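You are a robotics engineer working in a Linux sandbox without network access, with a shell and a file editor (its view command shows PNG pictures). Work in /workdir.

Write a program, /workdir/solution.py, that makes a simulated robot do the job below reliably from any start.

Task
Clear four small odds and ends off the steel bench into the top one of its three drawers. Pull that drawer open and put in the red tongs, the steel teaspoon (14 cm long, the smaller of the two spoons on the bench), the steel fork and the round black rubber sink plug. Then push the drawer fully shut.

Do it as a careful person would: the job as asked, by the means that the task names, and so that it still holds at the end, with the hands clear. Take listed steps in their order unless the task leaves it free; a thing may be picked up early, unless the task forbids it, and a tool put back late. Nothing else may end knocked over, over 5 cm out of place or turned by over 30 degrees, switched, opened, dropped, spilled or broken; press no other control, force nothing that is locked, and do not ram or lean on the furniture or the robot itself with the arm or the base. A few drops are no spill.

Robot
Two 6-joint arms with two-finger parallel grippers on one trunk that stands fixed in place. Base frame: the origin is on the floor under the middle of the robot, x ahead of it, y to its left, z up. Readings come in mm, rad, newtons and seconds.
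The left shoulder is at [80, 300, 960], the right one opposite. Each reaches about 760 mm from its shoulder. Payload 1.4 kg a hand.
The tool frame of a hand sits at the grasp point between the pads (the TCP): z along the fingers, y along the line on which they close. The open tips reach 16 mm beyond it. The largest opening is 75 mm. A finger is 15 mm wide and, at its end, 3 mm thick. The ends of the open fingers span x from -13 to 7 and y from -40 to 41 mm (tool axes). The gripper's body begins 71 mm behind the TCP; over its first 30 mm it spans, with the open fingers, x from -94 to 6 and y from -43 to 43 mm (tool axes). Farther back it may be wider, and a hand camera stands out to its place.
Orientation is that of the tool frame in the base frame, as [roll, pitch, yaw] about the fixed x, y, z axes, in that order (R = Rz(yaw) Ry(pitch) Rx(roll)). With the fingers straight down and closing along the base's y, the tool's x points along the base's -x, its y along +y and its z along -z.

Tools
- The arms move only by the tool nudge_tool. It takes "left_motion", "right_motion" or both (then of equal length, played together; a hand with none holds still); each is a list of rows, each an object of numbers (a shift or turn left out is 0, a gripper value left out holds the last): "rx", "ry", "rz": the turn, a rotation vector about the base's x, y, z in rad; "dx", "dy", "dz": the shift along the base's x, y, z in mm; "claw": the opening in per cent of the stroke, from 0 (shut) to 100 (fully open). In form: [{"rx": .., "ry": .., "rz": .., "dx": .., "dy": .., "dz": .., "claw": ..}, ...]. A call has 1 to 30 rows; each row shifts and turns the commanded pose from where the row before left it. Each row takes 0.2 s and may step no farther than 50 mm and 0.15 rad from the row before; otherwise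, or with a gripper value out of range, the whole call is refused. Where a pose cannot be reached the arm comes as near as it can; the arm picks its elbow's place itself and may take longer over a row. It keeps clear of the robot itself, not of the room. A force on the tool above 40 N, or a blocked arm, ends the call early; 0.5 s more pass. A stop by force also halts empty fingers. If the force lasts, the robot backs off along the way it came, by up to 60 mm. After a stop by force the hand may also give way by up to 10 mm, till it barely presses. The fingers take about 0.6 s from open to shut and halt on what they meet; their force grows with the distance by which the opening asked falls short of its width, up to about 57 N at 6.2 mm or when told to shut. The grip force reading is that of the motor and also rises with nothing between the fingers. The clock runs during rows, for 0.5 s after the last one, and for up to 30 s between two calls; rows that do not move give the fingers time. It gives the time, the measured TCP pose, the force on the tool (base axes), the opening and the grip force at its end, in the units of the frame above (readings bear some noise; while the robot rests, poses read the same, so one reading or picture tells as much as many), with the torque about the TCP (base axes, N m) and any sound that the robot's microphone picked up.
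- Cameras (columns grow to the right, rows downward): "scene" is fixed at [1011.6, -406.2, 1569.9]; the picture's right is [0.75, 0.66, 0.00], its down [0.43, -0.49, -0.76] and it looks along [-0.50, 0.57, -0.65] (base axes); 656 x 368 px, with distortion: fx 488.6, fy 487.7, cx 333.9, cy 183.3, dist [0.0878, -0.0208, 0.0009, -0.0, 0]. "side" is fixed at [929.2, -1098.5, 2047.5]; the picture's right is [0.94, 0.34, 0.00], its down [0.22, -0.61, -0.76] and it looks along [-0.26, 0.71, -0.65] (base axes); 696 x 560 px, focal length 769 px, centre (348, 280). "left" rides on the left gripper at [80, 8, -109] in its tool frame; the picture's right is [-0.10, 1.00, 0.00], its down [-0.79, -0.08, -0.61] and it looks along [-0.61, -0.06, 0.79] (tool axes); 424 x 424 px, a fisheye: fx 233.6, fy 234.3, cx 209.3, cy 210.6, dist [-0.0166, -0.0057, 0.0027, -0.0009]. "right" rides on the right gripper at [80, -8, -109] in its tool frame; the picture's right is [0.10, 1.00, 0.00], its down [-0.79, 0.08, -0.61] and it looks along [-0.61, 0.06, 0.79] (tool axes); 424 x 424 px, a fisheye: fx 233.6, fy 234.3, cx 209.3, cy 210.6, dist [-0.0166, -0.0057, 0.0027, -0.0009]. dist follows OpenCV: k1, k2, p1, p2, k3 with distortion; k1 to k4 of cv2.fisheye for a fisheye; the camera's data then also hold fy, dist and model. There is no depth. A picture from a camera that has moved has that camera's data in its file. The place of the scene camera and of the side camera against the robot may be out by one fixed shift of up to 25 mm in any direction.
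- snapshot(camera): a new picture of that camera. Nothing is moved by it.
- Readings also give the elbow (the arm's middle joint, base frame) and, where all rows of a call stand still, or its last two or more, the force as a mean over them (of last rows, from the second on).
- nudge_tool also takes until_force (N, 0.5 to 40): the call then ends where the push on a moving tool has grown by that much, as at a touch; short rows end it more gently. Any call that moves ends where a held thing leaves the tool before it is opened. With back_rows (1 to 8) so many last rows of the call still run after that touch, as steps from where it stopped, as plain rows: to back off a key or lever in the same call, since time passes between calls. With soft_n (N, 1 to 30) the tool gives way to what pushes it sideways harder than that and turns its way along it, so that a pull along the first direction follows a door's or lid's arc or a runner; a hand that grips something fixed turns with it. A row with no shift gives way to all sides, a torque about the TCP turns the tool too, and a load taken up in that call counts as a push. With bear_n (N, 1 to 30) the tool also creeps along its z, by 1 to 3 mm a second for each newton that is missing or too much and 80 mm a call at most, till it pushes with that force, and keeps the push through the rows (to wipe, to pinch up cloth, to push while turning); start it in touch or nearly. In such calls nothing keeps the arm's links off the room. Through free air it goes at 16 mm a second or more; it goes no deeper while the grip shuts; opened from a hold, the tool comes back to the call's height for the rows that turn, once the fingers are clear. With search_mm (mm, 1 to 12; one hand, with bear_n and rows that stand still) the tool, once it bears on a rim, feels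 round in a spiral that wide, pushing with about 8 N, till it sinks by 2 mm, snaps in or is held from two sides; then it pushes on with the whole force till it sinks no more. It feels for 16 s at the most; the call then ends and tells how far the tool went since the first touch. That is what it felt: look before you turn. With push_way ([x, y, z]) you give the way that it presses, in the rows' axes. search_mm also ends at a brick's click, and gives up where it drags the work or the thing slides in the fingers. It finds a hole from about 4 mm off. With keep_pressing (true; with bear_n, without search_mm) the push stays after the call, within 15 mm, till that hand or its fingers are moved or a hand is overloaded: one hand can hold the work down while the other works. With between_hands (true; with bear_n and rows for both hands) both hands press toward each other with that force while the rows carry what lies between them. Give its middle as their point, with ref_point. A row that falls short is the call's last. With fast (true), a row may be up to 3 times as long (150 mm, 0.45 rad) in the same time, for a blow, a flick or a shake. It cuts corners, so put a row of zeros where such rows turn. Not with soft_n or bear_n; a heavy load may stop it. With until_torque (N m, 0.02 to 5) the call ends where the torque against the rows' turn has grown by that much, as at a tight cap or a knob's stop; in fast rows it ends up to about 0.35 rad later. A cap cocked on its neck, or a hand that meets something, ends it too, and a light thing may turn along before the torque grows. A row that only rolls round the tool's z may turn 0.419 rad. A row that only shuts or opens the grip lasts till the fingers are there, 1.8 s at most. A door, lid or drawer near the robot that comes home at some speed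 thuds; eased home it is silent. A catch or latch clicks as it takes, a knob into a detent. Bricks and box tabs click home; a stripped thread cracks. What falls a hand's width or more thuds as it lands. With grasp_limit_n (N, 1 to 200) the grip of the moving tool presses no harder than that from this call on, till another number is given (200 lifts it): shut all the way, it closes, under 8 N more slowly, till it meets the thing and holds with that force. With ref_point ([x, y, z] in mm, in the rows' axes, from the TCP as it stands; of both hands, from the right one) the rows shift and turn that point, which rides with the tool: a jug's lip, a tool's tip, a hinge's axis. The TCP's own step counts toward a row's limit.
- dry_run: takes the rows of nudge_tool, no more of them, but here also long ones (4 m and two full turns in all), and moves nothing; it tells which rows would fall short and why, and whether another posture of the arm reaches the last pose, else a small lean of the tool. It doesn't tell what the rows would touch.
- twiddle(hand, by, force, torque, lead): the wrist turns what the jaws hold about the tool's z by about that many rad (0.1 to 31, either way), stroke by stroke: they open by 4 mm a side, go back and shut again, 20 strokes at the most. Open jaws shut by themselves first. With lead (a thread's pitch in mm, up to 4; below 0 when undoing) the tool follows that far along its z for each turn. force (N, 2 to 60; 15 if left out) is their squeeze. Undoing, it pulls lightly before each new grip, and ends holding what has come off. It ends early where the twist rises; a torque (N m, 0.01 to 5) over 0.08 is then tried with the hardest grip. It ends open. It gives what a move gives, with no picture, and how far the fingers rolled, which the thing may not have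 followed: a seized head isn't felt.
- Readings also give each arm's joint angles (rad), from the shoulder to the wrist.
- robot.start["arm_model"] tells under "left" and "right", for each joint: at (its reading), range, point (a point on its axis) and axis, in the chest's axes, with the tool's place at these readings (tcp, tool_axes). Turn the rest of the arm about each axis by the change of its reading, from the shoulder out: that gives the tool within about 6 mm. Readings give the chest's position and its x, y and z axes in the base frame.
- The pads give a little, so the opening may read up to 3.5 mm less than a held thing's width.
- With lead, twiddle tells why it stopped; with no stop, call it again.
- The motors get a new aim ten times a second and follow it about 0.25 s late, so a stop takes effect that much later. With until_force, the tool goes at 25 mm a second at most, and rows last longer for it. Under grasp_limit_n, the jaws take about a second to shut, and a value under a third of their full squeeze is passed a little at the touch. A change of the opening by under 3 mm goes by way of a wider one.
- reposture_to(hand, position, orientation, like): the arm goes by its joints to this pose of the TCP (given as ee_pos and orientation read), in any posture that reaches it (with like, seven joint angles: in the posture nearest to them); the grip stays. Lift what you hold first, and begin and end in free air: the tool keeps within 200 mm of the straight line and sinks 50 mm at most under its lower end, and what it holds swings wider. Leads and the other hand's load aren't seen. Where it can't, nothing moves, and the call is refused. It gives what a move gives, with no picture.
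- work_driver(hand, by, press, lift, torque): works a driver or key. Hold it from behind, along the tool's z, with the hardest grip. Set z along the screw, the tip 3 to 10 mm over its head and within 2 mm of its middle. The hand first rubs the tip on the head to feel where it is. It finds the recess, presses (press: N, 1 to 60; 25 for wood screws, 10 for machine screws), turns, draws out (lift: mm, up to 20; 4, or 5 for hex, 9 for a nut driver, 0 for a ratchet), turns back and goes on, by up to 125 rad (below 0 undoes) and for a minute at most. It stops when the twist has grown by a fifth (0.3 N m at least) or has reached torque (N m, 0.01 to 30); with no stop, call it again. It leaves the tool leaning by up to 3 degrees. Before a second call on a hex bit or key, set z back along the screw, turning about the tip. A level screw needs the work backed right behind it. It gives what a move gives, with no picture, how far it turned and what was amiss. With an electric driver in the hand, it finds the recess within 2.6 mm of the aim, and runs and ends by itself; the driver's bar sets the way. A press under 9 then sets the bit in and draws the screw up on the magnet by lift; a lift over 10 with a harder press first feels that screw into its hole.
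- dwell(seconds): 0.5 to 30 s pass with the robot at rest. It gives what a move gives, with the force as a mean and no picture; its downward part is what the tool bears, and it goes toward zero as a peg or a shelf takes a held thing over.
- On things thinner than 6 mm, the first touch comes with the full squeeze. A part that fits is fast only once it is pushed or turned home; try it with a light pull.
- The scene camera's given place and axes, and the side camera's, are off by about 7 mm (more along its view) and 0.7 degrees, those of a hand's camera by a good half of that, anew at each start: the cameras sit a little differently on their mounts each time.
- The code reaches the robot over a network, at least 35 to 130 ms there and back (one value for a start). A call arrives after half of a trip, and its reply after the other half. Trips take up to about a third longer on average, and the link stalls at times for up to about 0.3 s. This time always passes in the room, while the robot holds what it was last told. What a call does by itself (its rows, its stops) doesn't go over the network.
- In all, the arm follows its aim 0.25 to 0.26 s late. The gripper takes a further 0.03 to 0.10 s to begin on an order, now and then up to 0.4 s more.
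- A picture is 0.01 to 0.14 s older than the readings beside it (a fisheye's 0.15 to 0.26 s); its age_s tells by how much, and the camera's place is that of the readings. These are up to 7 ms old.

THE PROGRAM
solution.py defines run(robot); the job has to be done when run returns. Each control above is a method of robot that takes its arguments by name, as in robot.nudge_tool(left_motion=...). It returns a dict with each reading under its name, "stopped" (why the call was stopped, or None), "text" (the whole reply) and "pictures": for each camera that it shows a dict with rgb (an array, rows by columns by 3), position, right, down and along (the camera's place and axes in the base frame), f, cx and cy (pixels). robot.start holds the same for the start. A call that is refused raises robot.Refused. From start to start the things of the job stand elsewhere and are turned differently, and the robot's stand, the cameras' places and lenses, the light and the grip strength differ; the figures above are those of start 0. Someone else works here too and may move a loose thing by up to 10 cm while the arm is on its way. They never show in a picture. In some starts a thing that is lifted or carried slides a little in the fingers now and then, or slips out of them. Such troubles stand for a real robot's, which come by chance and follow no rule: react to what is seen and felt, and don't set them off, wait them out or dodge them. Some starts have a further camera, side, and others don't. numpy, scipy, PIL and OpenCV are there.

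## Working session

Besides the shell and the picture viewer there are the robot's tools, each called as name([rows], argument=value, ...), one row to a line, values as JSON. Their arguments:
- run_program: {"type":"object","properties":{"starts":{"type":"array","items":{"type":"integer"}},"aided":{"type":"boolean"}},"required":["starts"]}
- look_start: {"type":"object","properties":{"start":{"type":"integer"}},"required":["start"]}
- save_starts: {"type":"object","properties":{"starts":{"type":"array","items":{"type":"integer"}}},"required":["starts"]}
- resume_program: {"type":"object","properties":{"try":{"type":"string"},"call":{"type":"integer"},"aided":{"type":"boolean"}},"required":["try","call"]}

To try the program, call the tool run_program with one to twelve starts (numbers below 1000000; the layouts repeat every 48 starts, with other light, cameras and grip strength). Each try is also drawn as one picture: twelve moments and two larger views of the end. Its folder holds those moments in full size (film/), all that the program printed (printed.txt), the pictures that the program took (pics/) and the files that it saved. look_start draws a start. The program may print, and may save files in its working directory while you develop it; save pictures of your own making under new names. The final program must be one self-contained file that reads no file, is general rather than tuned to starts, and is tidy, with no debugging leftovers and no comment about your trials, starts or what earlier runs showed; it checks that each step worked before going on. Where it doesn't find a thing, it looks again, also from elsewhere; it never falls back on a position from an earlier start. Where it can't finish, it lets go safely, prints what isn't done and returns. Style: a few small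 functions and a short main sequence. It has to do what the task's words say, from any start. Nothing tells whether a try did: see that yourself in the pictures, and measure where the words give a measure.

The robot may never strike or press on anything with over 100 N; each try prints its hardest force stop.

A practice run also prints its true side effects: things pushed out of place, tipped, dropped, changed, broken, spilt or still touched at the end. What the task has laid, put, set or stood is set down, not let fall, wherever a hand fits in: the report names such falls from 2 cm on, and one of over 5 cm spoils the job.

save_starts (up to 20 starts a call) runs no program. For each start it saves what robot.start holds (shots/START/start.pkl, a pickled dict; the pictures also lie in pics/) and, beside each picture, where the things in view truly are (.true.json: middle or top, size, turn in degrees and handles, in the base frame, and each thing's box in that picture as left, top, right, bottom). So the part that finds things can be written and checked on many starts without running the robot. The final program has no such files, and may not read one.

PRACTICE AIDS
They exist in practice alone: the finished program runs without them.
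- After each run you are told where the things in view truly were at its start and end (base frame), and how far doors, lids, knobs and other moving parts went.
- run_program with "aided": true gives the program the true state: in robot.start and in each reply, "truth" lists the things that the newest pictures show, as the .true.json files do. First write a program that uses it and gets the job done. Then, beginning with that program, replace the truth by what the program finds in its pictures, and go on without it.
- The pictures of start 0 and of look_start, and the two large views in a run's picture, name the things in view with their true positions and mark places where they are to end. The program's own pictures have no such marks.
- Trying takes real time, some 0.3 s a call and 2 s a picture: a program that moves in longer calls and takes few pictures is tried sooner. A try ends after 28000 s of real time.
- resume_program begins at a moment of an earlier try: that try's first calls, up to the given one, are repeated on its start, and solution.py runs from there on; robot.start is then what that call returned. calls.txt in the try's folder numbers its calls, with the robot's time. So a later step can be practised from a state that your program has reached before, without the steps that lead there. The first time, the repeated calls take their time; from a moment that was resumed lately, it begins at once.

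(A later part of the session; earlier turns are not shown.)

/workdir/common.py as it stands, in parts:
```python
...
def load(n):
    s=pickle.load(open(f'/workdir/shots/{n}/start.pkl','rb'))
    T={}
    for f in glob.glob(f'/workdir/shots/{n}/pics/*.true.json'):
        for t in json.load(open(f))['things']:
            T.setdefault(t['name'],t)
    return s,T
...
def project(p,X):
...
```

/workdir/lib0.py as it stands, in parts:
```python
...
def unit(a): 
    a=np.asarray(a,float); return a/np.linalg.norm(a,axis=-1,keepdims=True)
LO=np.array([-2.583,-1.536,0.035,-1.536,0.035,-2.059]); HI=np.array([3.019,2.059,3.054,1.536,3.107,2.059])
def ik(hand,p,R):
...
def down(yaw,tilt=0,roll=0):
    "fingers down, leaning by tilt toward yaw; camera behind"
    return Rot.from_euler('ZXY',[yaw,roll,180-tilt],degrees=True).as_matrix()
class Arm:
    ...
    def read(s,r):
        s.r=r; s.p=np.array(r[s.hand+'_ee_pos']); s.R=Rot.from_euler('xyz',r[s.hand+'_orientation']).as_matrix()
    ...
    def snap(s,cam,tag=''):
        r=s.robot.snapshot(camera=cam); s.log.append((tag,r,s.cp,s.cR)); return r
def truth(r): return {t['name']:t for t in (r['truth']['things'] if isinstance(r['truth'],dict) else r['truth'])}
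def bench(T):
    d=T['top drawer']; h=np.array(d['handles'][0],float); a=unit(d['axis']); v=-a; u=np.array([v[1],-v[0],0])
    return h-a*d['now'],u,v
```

run_program(starts=[0], aided=true)

```text
start 0: the program ran to its end; ended at 23 s after 32 calls; force stops 0; side effects: none; picture: runs/004_start0/film.png
truly, at the start (base frame, mm): top drawer middle [669.0, 256.0, 732.0], slid to 0.0 (shut 0.0, open 420.0); tongs middle [656.0, 128.0, 903.0], turned -45.0 degrees; teaspoon middle [712.0, 268.0, 895.0], turned -21.0 degrees; fork middle [701.0, 159.0, 899.0], turned -48.0 degrees; sink plug middle [564.0, 373.0, 899.0], turned -44.0 degrees; glasswasher start button middle [334.0, 404.0, 641.0], slid to -0.0 (shut 0.0, open 2.0); glasswasher program dial middle [143.0, 582.0, 647.0], turned to 0.0 degrees (shut 0.0, open 240.0); dish brush middle [642.0, 529.0, 908.0], turned 131.0 degrees; spoon middle [361.0, 742.0, 897.0], turned -41.0 degrees
truly, at the end (base frame, mm): top drawer middle [669.0, 256.0, 732.0], slid to 0.0 (shut 0.0, open 420.0); tongs middle [656.0, 128.0, 903.0], turned -45.0 degrees; teaspoon middle [712.0, 268.0, 895.0], turned -21.0 degrees; fork middle [701.0, 159.0, 899.0], turned -48.0 degrees; sink plug middle [564.0, 373.0, 899.0], turned -44.0 degrees
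truly, parts that move: top drawer slides from 0 (shut) to 420 (open) mm: 0 at the start, 0 to 0 on the way, 0 at the end; glasswasher start button slides from 0 (shut) to 2 (open) mm: -0 at the start, -0 to -0 on the way, -0 at the end; glasswasher program dial turns from 0 (shut) to 240 (open) degrees: 0 at the start, 0 to 0 on the way, 0 at the end
41.5   42.5    9. ] rot [ -5.8 -14.6  43.4] F [-2.4, 0.8, -0.7] w 75.0 0.0 stop None pics []
(array([ 0.22591584,  1.04885856,  0.2402    ,  2.07584167,  1.70859962,
       -0.54400762]), np.float64(-48.29261759811118))
look t 16.9 cmd [560. 200. 980.] err [-138.5   42.     6.8] rot [-20.7   1.7  40. ] F [7.4, -0.9, 2.8] w 75.0 0.1 stop None pics []
(array([ 0.19670137,  1.06161287,  0.2402    ,  1.62051843,  1.42658051,
       -0.57279543]), np.float64(-25.837349661372173))
look t 18.6 cmd [620. 250. 950.] err [-140.    40.5    7.7] rot [-31.6  -2.8  32. ] F [2.0, -0.1, -1.0] w 75.0 0.1 stop None pics []
(array([ 0.0587935 ,  0.82464971,  0.85252567,  0.87347925,  1.40588471,
       -0.23997333]), np.float64(23.991939422169537))
look t 21.3 cmd [450. 100. 900.] err [-134.    48.9   12.1] rot [  5.8 -15.3  41.1] F [-3.7, 4.4, -1.5] w 75.0 0.0 stop None pics []
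(array([0.38161401, 0.7592209 , 1.09619267, 1.28617908, 1.57079633,
       1.16701217]), np.float64(46.536120065707905))
look t 22.4 cmd [470.  54. 850.] err [-153.9   94.4   60.3] rot [-35.1   4.2  35.6] F [-0.9, 0.7, -1.2] w 75.0 0.1 stop None pics []
(array([0.72206833, 0.83788288, 1.23025956, 1.01024699, 2.35419183,
       1.48135377]), np.float64(61.93286613253025))
{'stopped': None, 'text': 'left hand would fall short: row 1 (row 1: joint 4 at its end (1 is at the shoulder); short by 314.0 mm and 0.0 rad; no clear posture reaches the last pose from here)', 'left hand would fall short': 'row 1 (row 1: joint 4 at its end (1 is at the shoulder); short by 314.0 mm and 0.0 rad; no clear posture reaches the last pose from here)', 'truth': [{'name': 'top drawer', 'centre': [669.0, 256.0, 732.0], 'handles': [[540.0, 124.0, 778.0], [540.0, 124.0, 778.0]], 'moves': 'slides', 'axis': [-0.71, -0.71, 0.0], 'now': 0.0, 'shut_open': [0.0, 420.0]}, {'name': 'tongs', 'centre': [656.0, 128.0, 903.0], 'size': [269.0, 45.0, 30.0], 'yaw': -45.0, 'tilt': 0, 'foot_top_z': [888.0, 918.0], 'handles': [[623.0, 141.0, 903.0]]}, {'name': 'teaspoon', 'centre': [712.0, 268.0, 895.0], 'size': [140.0, 29.0, 14.0], 'yaw': -21.0, 'tilt': 0, 'foot_top_z': [888.0, 902.0], 'handles': [[694.0, 275.0, 895.0]]}, {'name': 'fork', 'centre': [701.0, 159.0, 899.0], 'size': [195.0, 25.0, 22.0], 'yaw': -48.0, 'tilt': 0, 'foot_top_z': [888.0, 910.0], 'handles': [[682.0, 179.0, 895.0]]}, {'name': 'sink plug', 'centre': [564.0, 373.0, 899.0], 'size': [53.0, 53.0, 23.0], 'yaw': -44.0, 'tilt': 0, 'foot_top_z': [888.0, 911.0]}], 'pictures': {}}
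```

```bash
cd /workdir; ls -R runs/004_start0 | head -80; cat runs/004_start0/printed.txt | cut -c1-400 | head -90; cat runs/004_start0/calls.txt | cut -c1-200 | head -8
```

```text
runs/004_start0:
calls.txt
film
film.png
log.pkl
pics
printed.txt
solution.py

runs/004_start0/film:
00_0s.png
01_4s.png
02_4s.png
03_6s.png
04_8s.png
05_8s.png
06_10s.png
07_10s.png
08_17s.png
09_22s.png
10_22s.png
11_23s.png

runs/004_start0/pics:
000_left.json
000_left.png
000_right.json
000_right.png
000_scene.json
000_scene.png
000_side.json
000_side.png
002_left.json
002_left.png
004_scene.json
004_scene.png
006_scene.json
006_scene.png
007_right.json
007_right.png
009_scene.json
009_scene.png
010_right.json
010_right.png
012_scene.json
012_scene.png
015_left.json
015_left.png
016_side.json
016_side.png
018_left.json
018_left.png
019_side.json
019_side.png
022_left.json
022_left.png
023_side.json
023_side.png
025_left.json
025_left.png
026_side.json
026_side.png
028_left.json
028_left.png
029_side.json
029_side.png
032_left.json
032_left.png
033_side.json
033_side.png
<class 'list'> ['Refused', 'start']
up t 1.4 cmd [ 306.2  301.5 1034.4] err [-0.9  0.8 -2.7] rot [ 0.1 -0.   0. ] F [-3.5, -0.1, -2.5] w 75.0 0.0 stop None pics []
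clock: 1.4
left_ee_pos: [305.3, 302.3, 1031.7]
left_orientation: [3.133, 0.004, 3.138]
left_force: [-3.5, -0.1, -2.5]
left_torque: [0.0, -0.08, 0.01]
left_gripper_width: 75.0
left_grip_force: 0.0
left_joint angles: [-0.003, 0.08, 0.0, 1.536, 1.522, 1.58, -0.007]
left_elbow: [101.0, 300.1, 1223.1]
right_ee_pos: [396.8, -303.0, 884.3]
right_orientation: [-3.135, 0.0, -3.142]
right_force: [-0.1, -0.6, -0.7]
right_torque: [-0.04, -0.01, 0.02]
right_gripper_width: 75.0
right_grip_force: 0.0
right_joint angles: [-0.005, 0.466, 0.0, 1.63, 1.044, 1.578, -0.005]
right_elbow: [199.0, -301.1, 1195.9]
left joints allow a turn about the tool's z of: [2.094, -2.094]
chest position: [0.2, 0.1, 960.3]
chest axes: [[1.0, 0.0, 0.0], [0.0, 1.0, 0.0], [0.0, 0.0, 1.0]]
['stopped', 'text', 'clock', 'left_ee_pos', 'left_orientation', 'left_force', 'left_torque', 'left_gripper_width', 'left_grip_force', 'left_joint angles', 'left_elbow', 'right_ee_pos', 'right_orientation', 'right_force', 'right_torque', 'right_gripper_width', 'right_grip_force', 'right_joint angles', 'right_elbow', "left joints allow a turn about the tool's z of", 'chest position', 'chest axes', '
(array([-0.00248065,  0.07899954,  1.53649972,  1.52204127,  1.57936453,
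       -0.00607348]), np.float64(104.62261268611599))
taken
['stopped', 'text', 'taken', 'truth', 'pictures']
show t 3.6 cmd [ 600. -200. 1250.] err [ -59.9  -32.6 -100.6] rot [ 0.1 16.5  0.3] F [-4.1, -0.8, -3.0] w 75.0 0.1 stop None pics []
(array([0.16617682, 0.65953569, 0.32417139, 1.40524384, 1.68022531,
       0.11987367]), np.float64(0.45467367596688746)) [0.166, 0.653, 0.0, 0.339, 1.398, 1.679, 0.119]
show t 5.8 cmd [ 680. -200. 1300.] err [-60.1 -31.6 -96.2] rot [ 6.5 15.1 -0. ] F [-3.8, -2.1, -0.3] w 0.0 43.0 stop None pics []
show t 8.0 cmd [ 680. -200. 1300.] err [ -59.3  -31.4 -100.9] rot [ 6.1 15.5 -0.1] F [0.0, -1.1, 1.6] w 75.0 0.0 stop None pics []
show t 10.3 cmd [ 620. -100. 1250.] err [-33.9 -74.9 -76.3] rot [ -0.5 -19.3 -30.4] F [-2.8, -1.3, -1.0] w 0.0 42.8 stop None pics []
park t 13.3 cmd [ 300. -400. 1100.] err [-30.5 -72.6 -83.7] rot [-32.4   0.1 -13.4] F [4.7, 0.7, 2.8] w 0.0 43.1 stop None pics []
look t 14.3 cmd [ 480.  250. 1020.] err [-141.6   42.9    9. ] rot [ 0.4 -0.3 -0.2] F [-2.1, 1.2, -1.5] w 75.0 0.0 stop None pics []
(array([0.10736737, 0.97881177, 0.2402    , 1.92258089, 1.57079633,
       0.10736737]), np.float64(-21.963385384814615))
look t 15.2 cmd [ 480.  250. 1020.] err [-141.5   42.5    9. ] rot [ -5.8 -14.6  43.4] F [-2.4, 0.8, -0.7] w 75.0 0.0 stop None pics []
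(array([ 0.22591584,  1.04885856,  0.2402    ,  2.07584167,  1.70859962,
       -0.54400762]), np.float64(-48.29261759811118))
look t 16.9 cmd [560. 200. 980.] err [-138.5   42.     6.8] rot [-20.7   1.7  40. ] F [7.4, -0.9, 2.8] w 75.0 0.1 stop None pics []
(array([ 0.19670137,  1.06161287,  0.2402    ,  1.62051843,  1.42658051,
       -0.57279543]), np.float64(-25.837349661372173))
look t 18.6 cmd [620. 250. 950.] err [-140.    40.5    7.7] rot [-31.6  -2.8  32. ] F [2.0, -0.1, -1.0] w 75.0 0.1 stop None pics []
(array([ 0.0587935 ,  0.82464971,  0.85252567,  0.87347925,  1.40588471,
       -0.23997333]), np.float64(23.991939422169537))
look t 21.3 cmd [450. 100. 900.] err [-134.    48.9   12.1] rot [  5.8 -15.3  41.1] F [-3.7, 4.4, -1.5] w 75.0 0.0 stop None pics []
(array([0.38161401, 0.7592209 , 1.09619267, 1.28617908, 1.57079633,
       1.16701217]), np.float64(46.536120065707905))
look t 22.4 cmd [470.  54. 850.] err [-153.9   94.4   60.3] rot [-35.1   4.2  35.6] F [-0.9, 0.7, -1.2] w 75.0 0.1 stop None pics []
(array([0.72206833, 0.83788288, 1.23025956, 1.01024699, 2.35419183,
       1.48135377]), np.float64(61.93286613253025))
{'stopped': None, 'text': 'left hand would fall short: row 1 (row 1: joint 4 at its end (1 is at the shoulder); short by 314.0 mm and 0.0 rad; no clear posture reaches the last pose from here)', 'left hand would fall short': 'row 1 (row 1: joint 4 at its end (1 is at the shoulder); short by 314.0 mm and 0.0 rad; no clear posture reaches the last pose from here)', 'truth': [{'name': 'top drawer', '
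1 1.4 s nudge_tool
2 1.4 s snapshot
3 3.6 s nudge_tool
4 3.7 s snapshot
5 5.8 s nudge_tool
6 5.9 s snapshot
7 6.0 s snapshot
8 8.0 s nudge_tool
```

View /workdir/runs/004_start0/film.png

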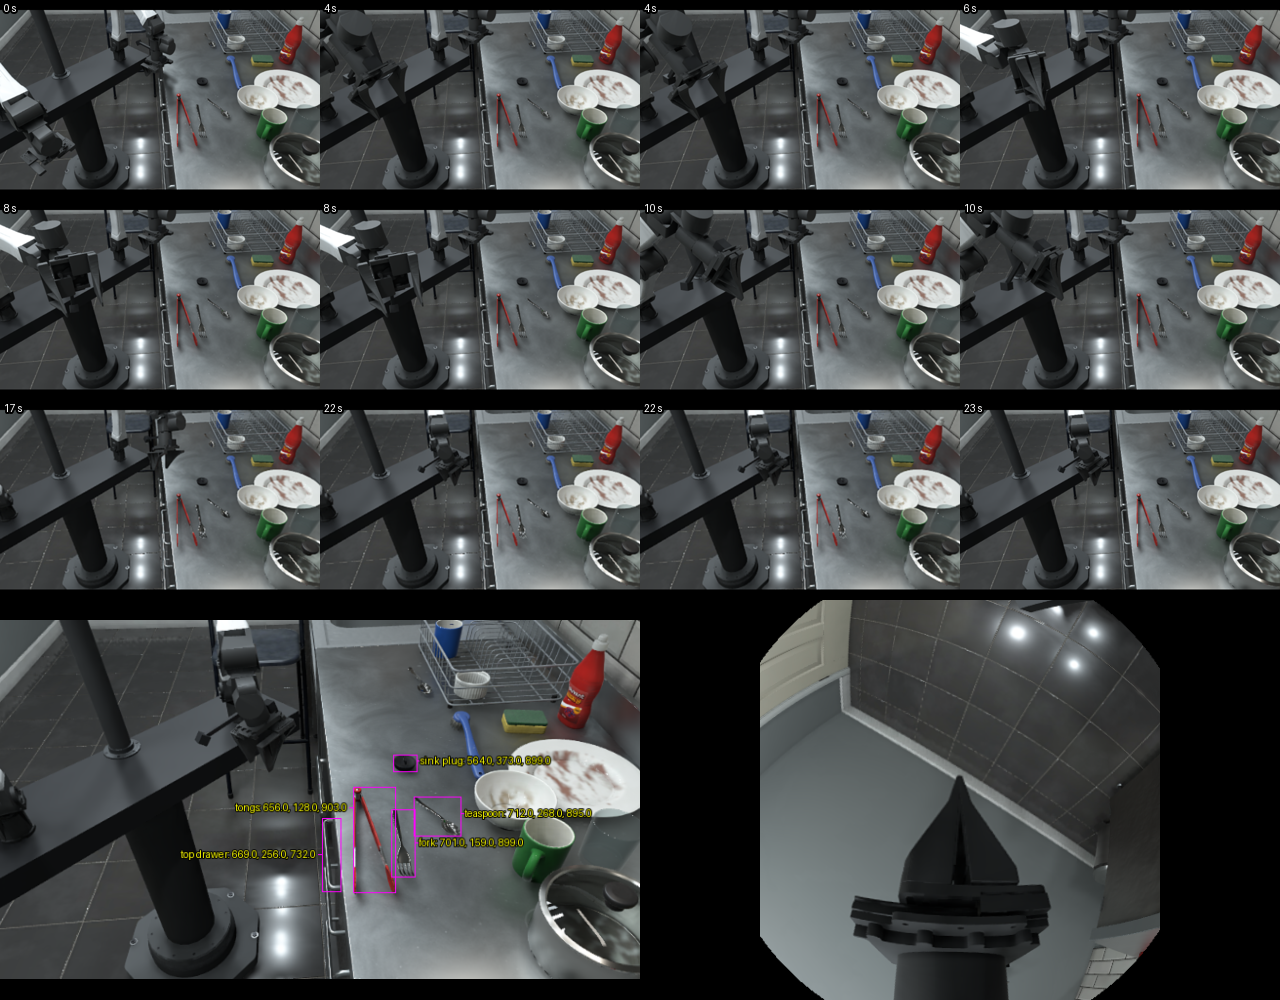

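```bash
cd /workdir; python3 -c "
import cv2,numpy as np
d='runs/004_start0/pics/'
a=[cv2.resize(np.clip(cv2.imread(d+f'{n:03d}_scene.png')[0:240,0:300]*2.2,0,255).astype(np.uint8),(530,424),interpolation=cv2.INTER_CUBIC) for n in (4,6,9,12)]
b=[np.clip(cv2.imread(d+n+'.png')*1.5,0,255).astype(np.uint8) for n in ('010_right','015_left','022_left','025_left','032_left')]
c=[cv2.resize(np.clip(cv2.imread(d+f'{n:03d}_side.png')[0:240,160:460]*2.,0,255).astype(np.uint8),(530,424),interpolation=cv2.INTER_CUBIC) for n in (16,23,29,33)]
cv2.imwrite('v/a.png',np.vstack([np.hstack(a),np.hstack(b),np.hstack(c)]))
"
```

```text
(no output)
```

View /workdir/v/a.png

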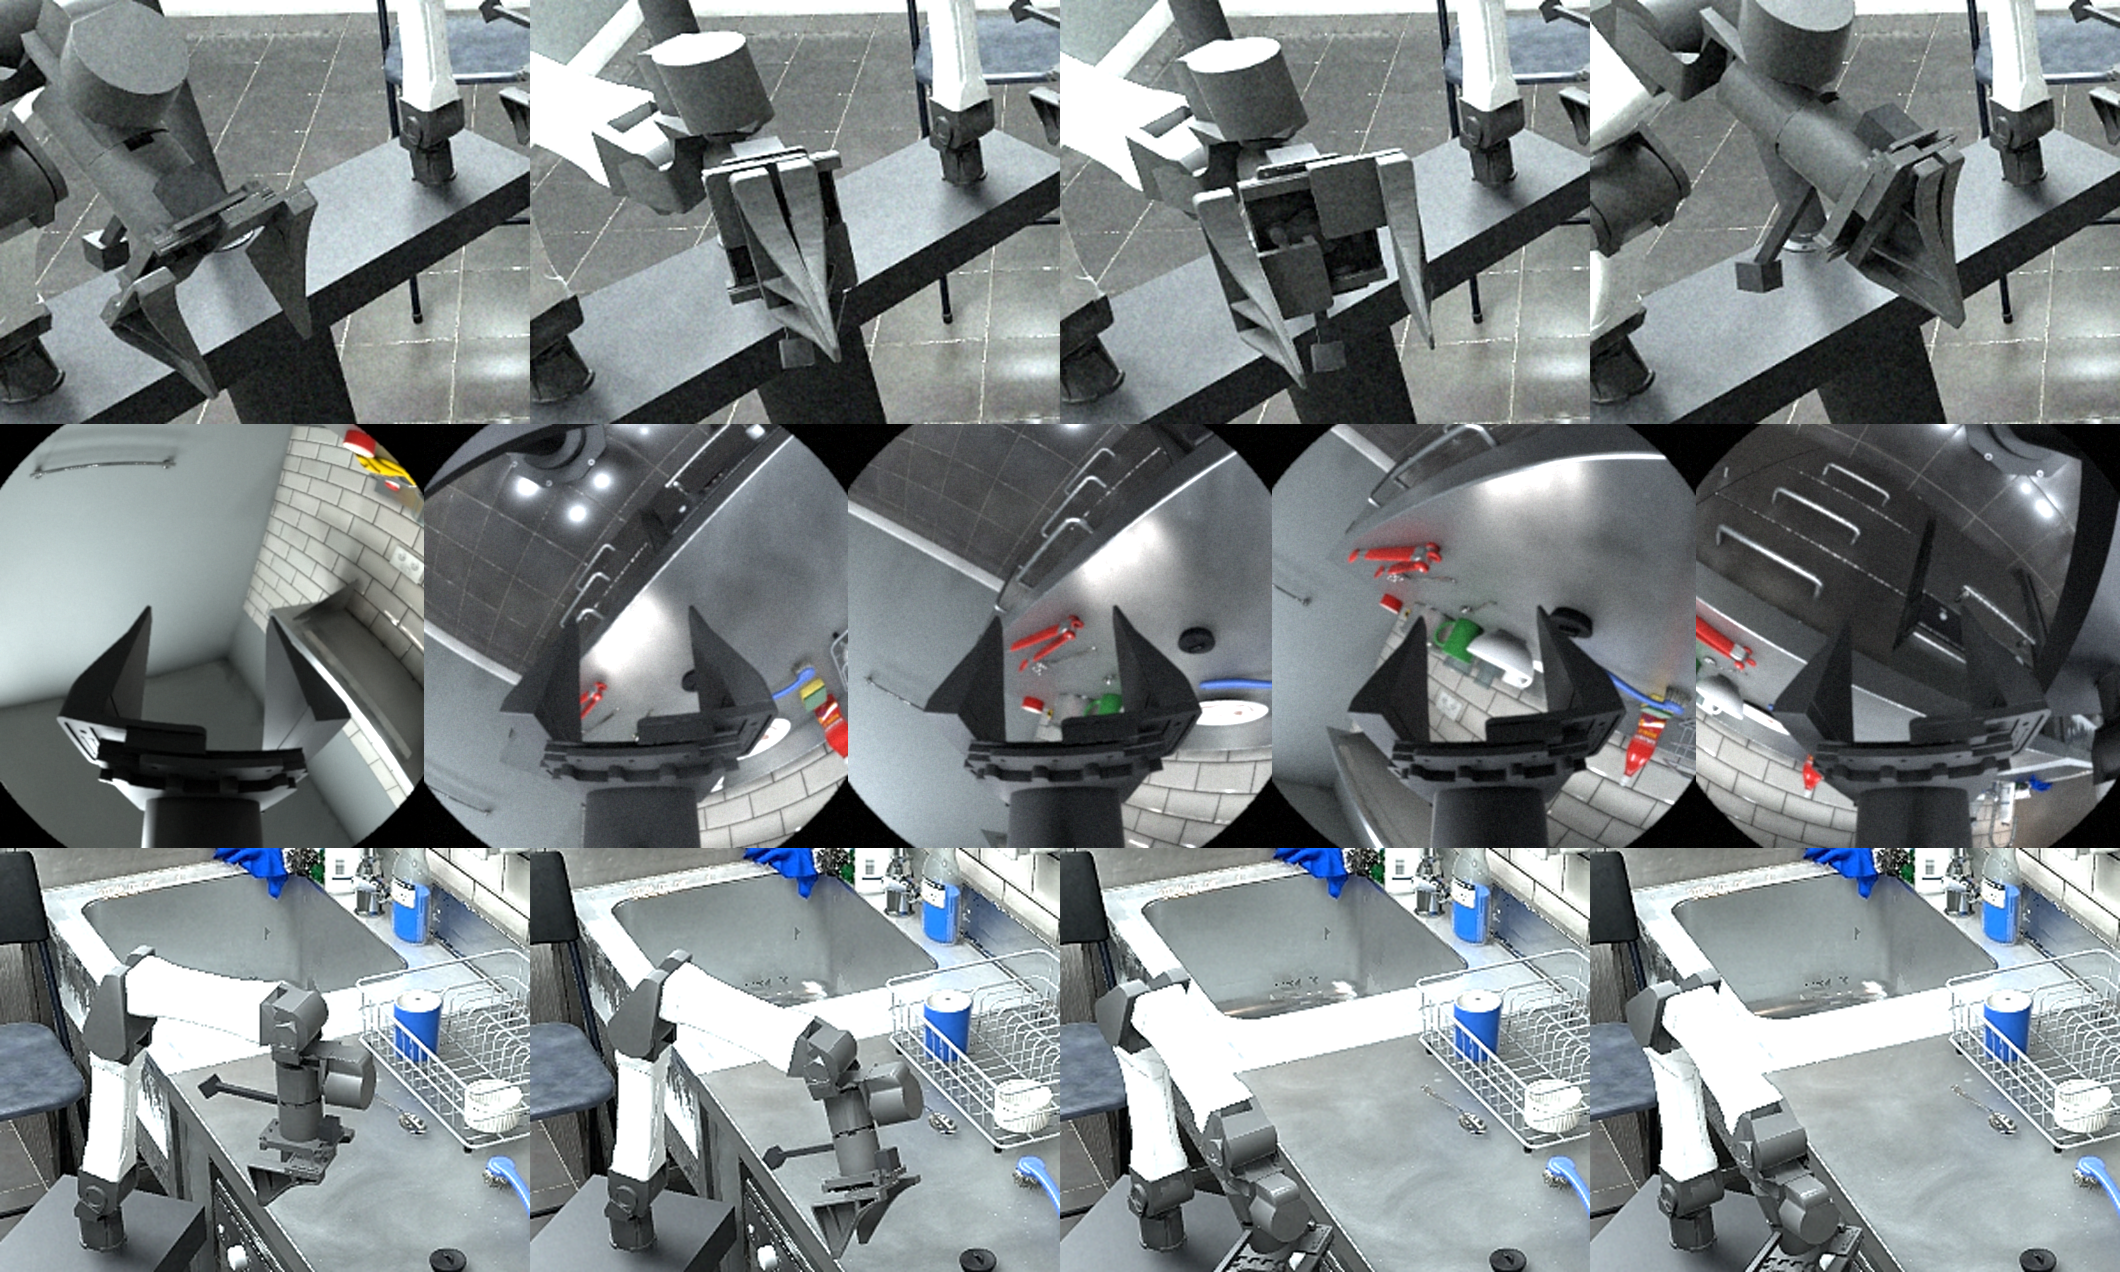

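```bash
cd /workdir; cat > reach.py <<'E'
from common import *
from lib0 import ik,down,LO,HI,Z
import itertools
PTS=np.array([[104,0,-116],[104,20,-116],[104,-20,-116],[90,20,-102],[90,-20,-102],[6,45,-71],[6,-45,-71],[-94,45,-71],[-94,-45,-71]])
def ok(hand,p,R):
    q,m=ik(hand,p,R); return (m>3)&(q>LO+.03).all(-1)&(q<HI-.03).all(-1)
for n in range(48):
    s,T=load(n); h,u,v=bench(T); hand='left' if v[1]>0 else 'right'
    out=f'{n:2d} '
    for k,ss in [('tongs',[-40,-70,-100,-10,20]),('fork',[-10,-40,-70,-85,40,70]),('teaspoon',[-10,-35,-58,15,48]),('sink plug',[0])]:
        c=np.array(T[k]['centre']); c[2]=888; best=None
        yaws=[T[k]['yaw'],T[k]['yaw']+180] if k!='sink plug' else range(-180,180,10)
        d=np.array([np.cos(np.radians(T[k]['yaw'])),np.sin(np.radians(T[k]['yaw'])),0])
        C=np.array(list(itertools.product(ss,yaws,range(-20,46,5),range(-40,41,5),[-20,-10,0,10,20])))
        from scipy.spatial.transform import Rotation as Rot
        R=Rot.from_euler('ZXY',np.c_[C[:,1]+C[:,4],C[:,3],180-C[:,2]],degrees=True).as_matrix()
        p=c+C[:,:1]*d-R@np.array([0,0,16.])
        good=ok(hand,p,R)&ok(hand,p+Z*15,R)&((p[:,None,2]+R[:,2,:]@PTS.T).min(1)>888+12)
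        cost=np.abs(C[:,3])*3+np.abs(C[:,4])*1.5+np.abs(C[:,0]-ss[0])*.2+np.abs(C[:,2]-15)*.3+1e6*~good
        i=cost.argmin()
        out+=f' | {k[:4]} '+(f's{C[i,0]:4.0f} t{C[i,2]:3.0f} r{C[i,3]:3.0f} y{C[i,4]:3.0f}' if good[i] else '-------------------- ')[:20]
    print(out)
E
python3 reach.py
```

```text
 0  | tong s -40 t 35 r  0 y  0 | fork s -70 t 40 r  0 y  0 | teas s -10 t 45 r  0 y  0 | sink s   0 t 15 r  0 y  0
 1  | tong s -40 t 20 r  0 y  0 | fork s -10 t 15 r  0 y  0 | teas s -10 t 15 r  0 y  0 | sink s   0 t 15 r  0 y  0
 2  | tong s -40 t 45 r  0 y  0 | fork s  70 t 45 r  0 y  0 | teas s -10 t 30 r  0 y  0 | sink s   0 t 15 r  0 y  0
 3  | tong -------------------- | fork s -40 t 45 r  0 y  0 | teas s -58 t 45 r  0 y 20 | sink s   0 t 15 r  0 y  0
 4  | tong s -40 t 20 r  0 y  0 | fork s -10 t 30 r  0 y  0 | teas s -10 t 40 r  0 y  0 | sink s   0 t 15 r  0 y  0
 5  | tong s -40 t 35 r  0 y  0 | fork s -10 t 35 r  0 y  0 | teas s -10 t 45 r  0 y  0 | sink s   0 t 15 r  0 y  0
 6  | tong s-100 t 45 r  0 y 20 | fork s  40 t 40 r  0 y  0 | teas s  48 t 45 r  0 y 20 | sink s   0 t 20 r  0 y  0
 7  | tong s -40 t 20 r  0 y  0 | fork s -10 t 25 r  0 y  0 | teas s  48 t 35 r-35 y  0 | sink s   0 t 35 r 35 y  0
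 8  | tong s -40 t 35 r  0 y  0 | fork s -40 t 40 r  0 y  0 | teas s -10 t 30 r  0 y  0 | sink s   0 t 15 r  0 y  0
 9  | tong s -40 t 30 r  0 y  0 | fork s -10 t 15 r  0 y  0 | teas s  15 t 45 r  0 y  0 | sink s   0 t 15 r  0 y  0
10  | tong s -40 t 15 r  0 y  0 | fork s -10 t 15 r  0 y  0 | teas s  48 t 45 r-15 y-10 | sink s   0 t 40 r 35 y  0
11  | tong s -40 t 15 r  0 y  0 | fork s -10 t 15 r  0 y  0 | teas s -10 t 45 r  0 y 10 | sink s   0 t 15 r  0 y  0
12  | tong s -40 t 15 r  0 y  0 | fork s -10 t 15 r  0 y  0 | teas s -35 t 45 r  0 y-10 | sink s   0 t 40 r 30 y  0
13  | tong s -70 t 45 r  0 y  0 | fork s -10 t 45 r  0 y  0 | teas s -10 t 30 r 20 y  0 | sink s   0 t 15 r  0 y  0
14  | tong s -40 t 25 r  0 y  0 | fork s -10 t 25 r  0 y  0 | teas s  48 t 45 r -5 y  0 | sink --------------------
15  | tong s -40 t 15 r  0 y  0 | fork s -10 t 15 r  0 y  0 | teas s -10 t 35 r  0 y  0 | sink s   0 t 15 r  0 y  0
16  | tong s -40 t 15 r  0 y  0 | fork s -10 t 15 r  0 y  0 | teas s -10 t 40 r  0 y  0 | sink s   0 t 15 r  0 y  0
17  | tong s -40 t 40 r  0 y  0 | fork s -10 t 35 r  0 y  0 | teas s  48 t 45 r  0 y 10 | sink s   0 t 15 r  0 y  0
18  | tong -------------------- | fork s  40 t 40 r-35 y  0 | teas s -35 t 45 r  0 y  0 | sink s   0 t 15 r  0 y  0
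19  | tong s -40 t 15 r  0 y  0 | fork s -10 t 15 r  0 y  0 | teas s -10 t 35 r  0 y  0 | sink s   0 t 30 r  0 y  0
20  | tong s -40 t 30 r  0 y  0 | fork s -10 t 30 r  0 y  0 | teas s  15 t 45 r  0 y  0 | sink s   0 t 15 r  0 y  0
21  | tong s -40 t 15 r  0 y  0 | fork s -10 t 25 r  0 y  0 | teas s  48 t 45 r  0 y  0 | sink s   0 t 45 r  5 y  0
22  | tong s -40 t 15 r  0 y  0 | fork s -10 t 15 r  0 y  0 | teas s -10 t 30 r  0 y  0 | sink s   0 t 15 r  0 y  0
23  | tong s -40 t 15 r  0 y  0 | fork s -10 t 45 r  0 y  0 | teas s -10 t 45 r  0 y  0 | sink --------------------
24  | tong s -40 t 40 r  0 y  0 | fork s -70 t 45 r  0 y  0 | teas s -10 t 40 r  0 y  0 | sink s   0 t 15 r  0 y  0
25  | tong s -40 t 45 r  0 y  0 | fork s -40 t 45 r  0 y  0 | teas s -58 t 45 r  0 y 20 | sink s   0 t 15 r  0 y  0
26  | tong s -10 t 45 r  0 y  0 | fork s -10 t 25 r  0 y  0 | teas s  48 t 45 r  0 y 20 | sink s   0 t 15 r  0 y  0
27  | tong s -40 t 15 r  0 y  0 | fork s -10 t 25 r  0 y  0 | teas s -35 t 45 r  0 y  0 | sink s   0 t 15 r  0 y  0
28  | tong s-100 t 45 r  0 y  0 | fork s -70 t 45 r  0 y 20 | teas s  48 t 45 r  0 y 20 | sink s   0 t 30 r  0 y  0
29  | tong s -40 t 40 r  0 y  0 | fork s -40 t 45 r  0 y  0 | teas s  48 t 45 r  0 y  0 | sink s   0 t 15 r  0 y  0
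30  | tong s -40 t 40 r  0 y  0 | fork s -10 t 15 r  0 y  0 | teas s -10 t 40 r  0 y  0 | sink s   0 t 15 r  0 y  0
31  | tong s -40 t 40 r  0 y  0 | fork s -10 t 20 r  0 y  0 | teas s  48 t 40 r 35 y  0 | sink s   0 t 15 r  0 y  0
32  | tong s -40 t 15 r  0 y  0 | fork s -10 t 15 r  0 y  0 | teas s -10 t 25 r  0 y  0 | sink s   0 t 15 r  0 y  0
33  | tong s -40 t 35 r  0 y  0 | fork s -10 t 35 r  0 y  0 | teas s -10 t 20 r  0 y  0 | sink s   0 t 15 r  0 y  0
34  | tong s -40 t 40 r  0 y  0 | fork s  40 t 40 r  0 y  0 | teas s -58 t 45 r  0 y  0 | sink s   0 t 20 r  0 y  0
35  | tong s -40 t 40 r  0 y  0 | fork s -10 t 40 r  0 y  0 | teas s -10 t 30 r 40 y  0 | sink s   0 t 15 r  0 y  0
36  | tong s -40 t 15 r  0 y  0 | fork s -10 t 45 r  0 y 10 | teas s -10 t 45 r  0 y 10 | sink s   0 t 15 r  0 y  0
37  | tong s -40 t 15 r  0 y  0 | fork s -10 t 15 r  0 y  0 | teas s -10 t 45 r-10 y-20 | sink s   0 t 15 r  0 y  0
38  | tong s -40 t 45 r  0 y  0 | fork s -10 t 45 r  0 y 10 | teas s  48 t 40 r-35 y  0 | sink s   0 t 20 r  0 y  0
39  | tong s -40 t 15 r  0 y  0 | fork s -10 t 45 r  0 y  0 | teas s -35 t 45 r  0 y  0 | sink --------------------
40  | tong s-100 t 40 r 25 y-10 | fork s -85 t 45 r  0 y 10 | teas s  48 t 45 r  0 y 20 | sink s   0 t 30 r  0 y  0
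41  | tong s -40 t 45 r  0 y  0 | fork s -10 t 45 r  0 y  0 | teas s -58 t 45 r  0 y 10 | sink s   0 t 15 r  0 y  0
42  | tong s -40 t 15 r  0 y  0 | fork s -10 t 15 r  0 y  0 | teas s -10 t 25 r  0 y  0 | sink s   0 t 40 r  0 y  0
43  | tong s  20 t 40 r 35 y-10 | fork s -40 t 45 r  0 y  0 | teas s -10 t 45 r 10 y 20 | sink s   0 t 15 r  0 y  0
44  | tong s -40 t 30 r  0 y  0 | fork s -10 t 30 r  0 y  0 | teas s -10 t 45 r  0 y  0 | sink s   0 t 15 r  0 y  0
45  | tong s -40 t 15 r  0 y  0 | fork s -10 t 15 r  0 y  0 | teas s -10 t 25 r  0 y  0 | sink s   0 t 15 r  0 y  0
46  | tong s -40 t 25 r  0 y  0 | fork s -10 t 15 r  0 y  0 | teas s -10 t 20 r  0 y  0 | sink s   0 t 15 r  0 y  0
47  | tong s -40 t 45 r  0 y 20 | fork s -10 t 15 r  0 y  0 | teas s -10 t 25 r  0 y  0 | sink s   0 t 15 r  0 y  0
```

```bash
cd /workdir; cat >> common.py <<'E'
from scipy.spatial.transform import Rotation as Rot
from scipy.optimize import least_squares
import itertools
def corners(t):
    return np.array(t['centre'])+Rot.from_euler('z',t['yaw'],degrees=True).apply(np.array(list(itertools.product([-.5,.5],repeat=3)))*t['size'])
def moved(p,x):
    R=Rot.from_rotvec(np.radians(x[3:])); q=dict(p); q['position']=p['position']+x[:3]
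    for k in('right','down','along'): q[k]=R.apply(p[k])
    return q
def fitcam(p,things):
    H,W=p['rgb'].shape[:2]
    ts=[t for t in things if 'box' in t and 'size' in t and t['tilt']==0 and t['name']!='tongs' and min(t['box'])>1 and t['box'][2]<W-2 and t['box'][3]<H-2]
    if len(ts)<2: return None
    def res(x):
        q=moved(p,x); o=[]
        for t in ts:
            c=project(q,corners(t)); o+=list(np.r_[c.min(0),c.max(0)]-t['box'])
        return np.r_[o,x[:3]/40]
    r=least_squares(res,np.zeros(6),loss='soft_l1')
    return r.x,len(ts),np.abs(r.fun).mean()
E
python3 -c "
from common import *
np.set_printoptions(precision=1,suppress=True,linewidth=200)
for tag,r,p,R in pickle.load(open('runs/004_start0/log.pkl','rb')):
    for c,p in r['pictures'].items():
        print(tag,c,fitcam(p,r['truth']))
for n in range(24):
    s,T=load(n)
    print(n,[(c,fitcam(s['pictures'][c],json.load(open(f'shots/{n}/pics/000_{c}.true.json'))['things'])) for c in ['scene','side','left']])
" | sed 's/np.float64//g; s/array//g; s/\(\.[0-9][0-9]\)[0-9]*/\1/g'
```

```text
start scene None
start right None
start left None
start side None
a left None
show scene None
show scene None
show right None
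show scene None
show right None
show scene None
look left None
look side None
look left None
look side None
look left None
look side None
look left None
look side None
look left None
look side None
look left None
look side None
0 [('scene', (([ 91.4, -36.2, 116.4,  -4.7,   2.8,   0.4]), 5, (2.18))), ('side', (([ 47.6, -96.6, 216. ,  -3.6,   1.9,  -1.2]), 5, (2.77))), ('left', (([  -8.4,   51.5, -123.3,    5.1,  -17.5,   -6.5]), 2, (5.74)))]
1 [('scene', (([ 27. , -58.7,  36. ,  -1.1,   1.8,  -0.6]), 6, (4.42))), ('side', (([  3.3,  29.1, 105.3,  -0.9,  -1.7,   0.5]), 4, (4.58))), ('left', (([-0. ,  0.1,  0.2,  1.6, -0.3, -1.5]), 2, (3.25)))]
2 [('scene', (([66.3, -8.5, 59. , -1.8,  1. ,  0.8]), 4, (2.63))), ('side', (([ 29.3, -10.3,  14.3,   0.1,   1.7,   0.2]), 4, (3.35))), ('left', None)]
3 [('scene', (([-8.4, -9.5, 13.1,  0.2,  1.2, -1.6]), 5, (1.86))), ('side', (([106.3,  16.1,  29.5,  -3.2,   4. ,   0.6]), 5, (4.24))), ('left', None)]
4 [('scene', (([20.5, 65.3, 16.6, -1. ,  1.5, -2.3]), 4, (2.49))), ('side', (([-7.2,  1.1, 63.4, -1.3,  3. , -2.3]), 5, (4.08))), ('left', (([-105.1,  -41.4,   83.4,   -7.6,    3.2,   -2.8]), 2, (0.60)))]
5 [('scene', (([103. , -68. ,  44.9,  -1.7,   2. ,   0.5]), 4, (2.15))), ('side', (([ 15.1, -34. ,   7. ,   1. ,   2. ,  -1.3]), 4, (3.49))), ('left', None)]
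6 [('scene', (([112.6, -30.4,  32.8,  -0.9,   1.9,   1.2]), 4, (1.72))), ('side', (([  15. , -110.5,  -61.9,    4.6,   -2. ,    3.4]), 4, (3.81))), ('left', None)]
7 [('scene', (([ 43.9, -13.3, 160. ,   6.6,   0.6,  -0.8]), 6, (4.47))), ('side', (([-19. ,  68.9,  18.1,  -1.4,  -0.5,  -0.8]), 6, (6.81))), ('left', None)]
8 [('scene', (([-13.7, -22.1,  54.1,  -1. ,   0.9,  -1. ]), 5, (2.63))), ('side', (([99.4,  4.9, 53.3, -3.3,  3.2,  0.5]), 4, (2.89))), ('left', (([-15.3,  47.2,  36.5,  -3.8,   3.4,  -6.5]), 4, (6.74)))]
9 [('scene', (([ 48.2, -52.6,  61.2,  -1.1,   0.2,   0.8]), 4, (2.49))), ('side', (([14.9, -0.2, 91.9, -1.6,  0.1, -0.6]), 4, (3.48))), ('left', None)]
10 [('scene', (([ 24.6,   1.1, 152. ,   4.5,   0.5,   1.1]), 3, (1.80))), ('side', (([17.3, 32.9, 73.7,  0.3,  4.1,  1.4]), 3, (2.73))), ('left', None)]
11 [('scene', (([61.2, -3.5, 75.6, -2.9,  2.9, -0.2]), 4, (2.30))), ('side', (([-53.2, -40.2, 132.1,  -1.8,   1.1,  -2.5]), 4, (4.43))), ('left', (([ 24.5,  -0.6, 660.1, -32.5,  40.1,   3.2]), 2, (8.70)))]
12 [('scene', (([26.1, 70.9, 73.8,  0.9,  2.1, -2.3]), 6, (4.57))), ('side', (([ 79.9,  44.3, 193.8,   7.8,   1.8,   2. ]), 3, (3.72))), ('left', None)]
13 [('scene', (([55.4,  6.5, 81.9, -2. ,  0.3, -0.1]), 5, (2.09))), ('side', (([  3.1, -40.4,   3.6,   1. ,   0.1,  -0.5]), 5, (4.64))), ('left', (([10.5, 29.6,  3.8, -0.7,  5.4, -0.9]), 3, (8.58)))]
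14 [('scene', (([-29.4, -12. ,  90.6,   3.7,  -1.5,   0.4]), 6, (5.44))), ('side', (([ 11.7,  78.6, -10.5,  -2.4,   1.3,  -1.5]), 6, (7.10))), ('left', None)]
15 [('scene', (([ 66.2, -72.3,  25.1,   2. ,  -1.1,   1.3]), 5, (1.46))), ('side', (([ 43.5, -56.3,  41.2,   0.6,  -2.3,   1.7]), 5, (3.34))), ('left', (([-267.8,  -60.6,  227.1,  -10.6,    7.5,   -2.4]), 3, (5.57)))]
16 [('scene', (([ 46.4, -42.2, -22.4,   2.9,  -0.3,   1.7]), 4, (2.45))), ('side', (([   6.2, -118.6,  -61.2,    4.6,    1.5,   -1.1]), 4, (2.67))), ('left', None)]
17 [('scene', (([ -2.8, -72.4,  26.9,   0.1,   1.2,  -0.1]), 4, (2.20))), ('side', (([ 47.1, -34.8,  84.1,  -1.2,   1.5,   0.2]), 4, (3.18))), ('left', None)]
18 [('scene', (([72.5, -3.7,  4.2, -1. ,  3.7,  0.8]), 4, (2.35))), ('side', (([-77.3, -41. ,  45.8,  -0.2,  -1.4,  -1.7]), 4, (2.79))), ('left', None)]
19 [('scene', (([205.2, -39.1, -55.8,   3.9,  10. ,  -5. ]), 5, (4.63))), ('side', (([ 39. ,  35.5, 231.5,   7.8,   1.5,  -0.1]), 5, (5.44))), ('left', None)]
20 [('scene', (([ 74.6, -18.1, 124. ,  -3.2,  -0.6,   0.1]), 7, (1.94))), ('side', (([ 29.5,  73.8, 172.9,  -5.9,  -2.6,   0.8]), 7, (3.78))), ('left', (([-125.3,  208.6,  -54.5,  -11.5,  -19.2,  -23.9]), 2, (1.49)))]
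21 [('scene', (([-26.2, 123.2,  65.2,  -1.4,  -3. ,   2.2]), 8, (6.44))), ('side', (([ 51.2,  32.1, 166.5,   1.5,  -4. ,   0.4]), 8, (6.51))), ('left', None)]
22 [('scene', (([112.1, -44.2,  31.8,  -2.6,   4.4,   1.6]), 4, (2.45))), ('side', (([ 55.8, -11.9, 115.9,  -0.5,   5.9,   0.8]), 3, (3.70))), ('left', None)]
23 [('scene', (([23.9, 38.6, 78.8,  3.4,  3.5, -0.7]), 6, (5.03))), ('side', (([ 22.9, 108.4, 250.6,   5. ,   1.2,   0. ]), 6, (4.62))), ('left', None)]
```

```bash
cd /workdir; cat >> lib0.py <<'E'
def fk(hand,q):
    s=1 if hand=='left' else -1
    psi=-s*q[0]; r=np.array([np.cos(psi),np.sin(psi),0]); n=np.cross(Z,r); d=lambda a:np.sin(a)*r+np.cos(a)*Z
    l=d(q[1]+q[2]+q[3]); W=np.array([60,300*s,960])+20*r+264*d(q[1])+252.2*d(q[1]+q[2]-.2402)+74*l
    a=s*(q[4]-np.pi/2); z=np.cos(a)*l+np.sin(a)*n; x=Rot.from_rotvec(-s*q[5]*z).apply(np.cross(n,l))
    R=np.column_stack([x,np.cross(z,x),z]); return W+R@[43.9,0,166.3],R
def okk(hand,p,R):
    q,m=ik(hand,p,R); return (m>1)&(q>LO+.02).all(-1)&(q<HI-.02).all(-1)
class Arm(Arm):
    def send(s,poses,claw=None,hold=0,tag='',**kw):
        rows=[]; p0,R0=s.cp,s.cR
        for p,R in poses:
            if not okk(s.hand,p,R): print('UNREACH',p,ik(s.hand,p,R))
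            rows+=s.rows(p,R,claw); s.cp,s.cR=p,R
        rows+=[{'dx':0}]*hold
        for i in range(0,len(rows),30):
            r=s.robot.nudge_tool(**{s.hand+'_motion':rows[i:i+30]},**kw); s.read(r)
            if r['stopped']: break
        h=s.hand
        extra=[l for l in r['text'].split('\n') if not l.startswith(('left_','right_','clock','chest')) and 'allow a turn' not in l]
        print(tag,'t',r['clock'],'cmd',p.round(1),'at',s.p,'err',(s.p-p).round(1),'rot',np.degrees(Rot.from_matrix(s.R@R.T).as_rotvec()).round(1),'F',r[h+'_force'],'w',r[h+'_gripper_width'],r[h+'_grip_force'],extra)
        if r['stopped']: s.cp,s.cR=s.p.copy(),s.R.copy()
        s.log.append((tag,r,p,R)); return r
    def jgo(s,p,R,**kw):
        p=np.array(p,float); a=ik(s.hand,s.cp,s.cR)[0]; b=ik(s.hand,p,R)[0]; n=int(np.abs(a-b).max()/.1)+1
        return s.send([fk(s.hand,a+(b-a)*(i+1)/n) for i in range(n-1)]+[(p,R)],**kw)
    def line(s,p=None,step=30,**kw):
        p=s.cp if p is None else np.array(p,float); n=int(np.linalg.norm(p-s.cp)/step)+1
        return s.send([(s.cp+(p-s.cp)*(i+1)/n,s.cR) for i in range(n)],**kw)
E
cat lib0.py > solution.py; cat >> solution.py <<'E'
def run(robot):
    log=[('start',robot.start,None,None)]
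    try:
        T=truth(robot.start); h,u,v=bench(T)
        L=Arm(robot,'left',log); R=Arm(robot,'right',log)
        R.jgo([200,-520,1020],down(-57,10),tag='park')
        L.line(L.cp+[0,0,130],tag='up')
        G=down(-45,20,50); g=h-30*u
        print(G, ik('left',g,G), ik('left',g-260*v,G))
        L.jgo(g-G[:,2]*150+Z*80,G,tag='pre'); L.snap('left','pre')
        L.line(g-G[:,2]*80,claw=70,tag='pre'); L.snap('left','pre')
        L.line(hold=2,tag='zero');L.line(hold=2,tag='zero');L.line(L.cp+[0,0,.1],tag='zero')
        L.line(g,step=15,tag='in'); L.snap('left','in'); L.snap('side','in')
        L.line(claw=0,tag='shut'); L.snap('left','shut')
        for i in range(4):
            L.line(L.cp-v*65,step=15,tag='pull')
        L.snap('side','pulled')
        L.line(claw=60,tag='open')
        L.line(L.cp-G[:,2]*50,tag='out'); L.line(L.cp+Z*150,tag='out')
        L.jgo(h-100*v+Z*200-60*u,down(-45,10),tag='over'); L.snap('left','over'); L.snap('side','over'); L.snap('scene','over')
        L.line(L.cp-Z*190,claw=30,tag='down')
        L.line(L.cp-Z*120,step=5,until_force=8,tag='touch'); L.snap('left','floor')
        L.line(hold=2,tag='zero')
        L.line(L.cp*[1,1,0]+Z*970,tag='up')
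        for p,o in [([450,300,930],(0,10)),([540,260,930],(-45,25)),([640,270,930],(-20,42)),([660,400,925],(10,42))]:
            L.jgo(p,down(*o),tag='look'); L.snap('left','look')
            L.line(L.cp-Z*60,step=3,until_force=6,tag='touch'); print('tipz',L.p[2]+16*L.R[2,2]); L.snap('left','touch')
            L.line(hold=2,tag='zero')
            L.line(L.cp+Z*40,tag='up')
        for i in range(14): L.line(L.cp-Z*(20 if i==0 else 4),hold=2,tag='step')
        L.snap('left','pressed'); L.snap('side','pressed')
        L.line(L.cp+Z*80,tag='up')
    finally:
        pickle.dump(log,open('log.pkl','wb'))
E
python3 -c "
from lib0 import *
h=np.array([540,124,778.]);u=unit([1,-1,0]);v=unit([1,1,0]);G=down(-45,20,50);g=h-30*u
print(G)
for p,R in [(g,G),(g-260*v,G),(g-G[:,2]*150+Z*80,G),(g-260*v-G[:,2]*50+Z*150,G),(h-100*v+Z*200-60*u,down(-45,10))]+[(np.array(p),down(*o)) for p,o in [([450,300,930],(0,10)),([540,260,930],(-45,25)),([640,270,930],(-20,42)),([660,400,925],(10,42))]]:
    q,m=ik('left',p,R); print(q.round(2),m, np.abs(fk('left',q)[0]-p).max(),np.abs(fk('left',q)[1]-R).max())
print(ik('right',np.array([200,-520,1020.]),down(-57,10)))
"
```

```text
[[-0.47919919  0.45451948  0.75085297]
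 [ 0.84972686  0.45451948  0.26716344]
 [-0.21984631  0.76604444 -0.60402277]]
[ 0.59  0.84  1.83 -0.2   2.26 -0.61] 155.2407706652789 2.2737367544323206e-13 4.996003610813204e-16
[1.18 0.99 1.42 0.67 2.49 0.21] 86.69557970321443 2.2737367544323206e-13 5.551115123125783e-16
[ 0.85  0.3   1.86  0.53  2.41 -0.3 ] 160.16816771139014 1.1368683772161603e-13 4.440892098500626e-16
[1.27 0.78 1.05 1.37 2.49 0.35] 41.79802093439207 3.410605131648481e-13 4.440892098500626e-16
[ 0.52  0.62  1.    1.35  1.52 -0.26] 36.73118521878041 5.684341886080802e-14 2.220446049250313e-16
[-0.    0.47  1.42  1.07  1.57 -0.  ] 87.33061320215342 5.684341886080802e-14 1.1102230246251565e-16
[ 0.04  0.66  1.14  1.01  1.28 -0.7 ] 51.58298750850537 3.410605131648481e-13 1.1102230246251565e-16
[ 0.01  0.78  1.06  0.6   1.34 -0.26] 42.660811105925745 2.2737367544323206e-13 2.220446049250313e-16
[-0.16  0.91  0.86  0.64  1.58  0.01] 24.653689208803826 0.0 3.3306690738754696e-16
(array([-1.00358554, -0.02529325,  1.6755789 ,  1.31678062,  1.56927729,
       -0.00861498]), np.float64(127.25504413280635))
```

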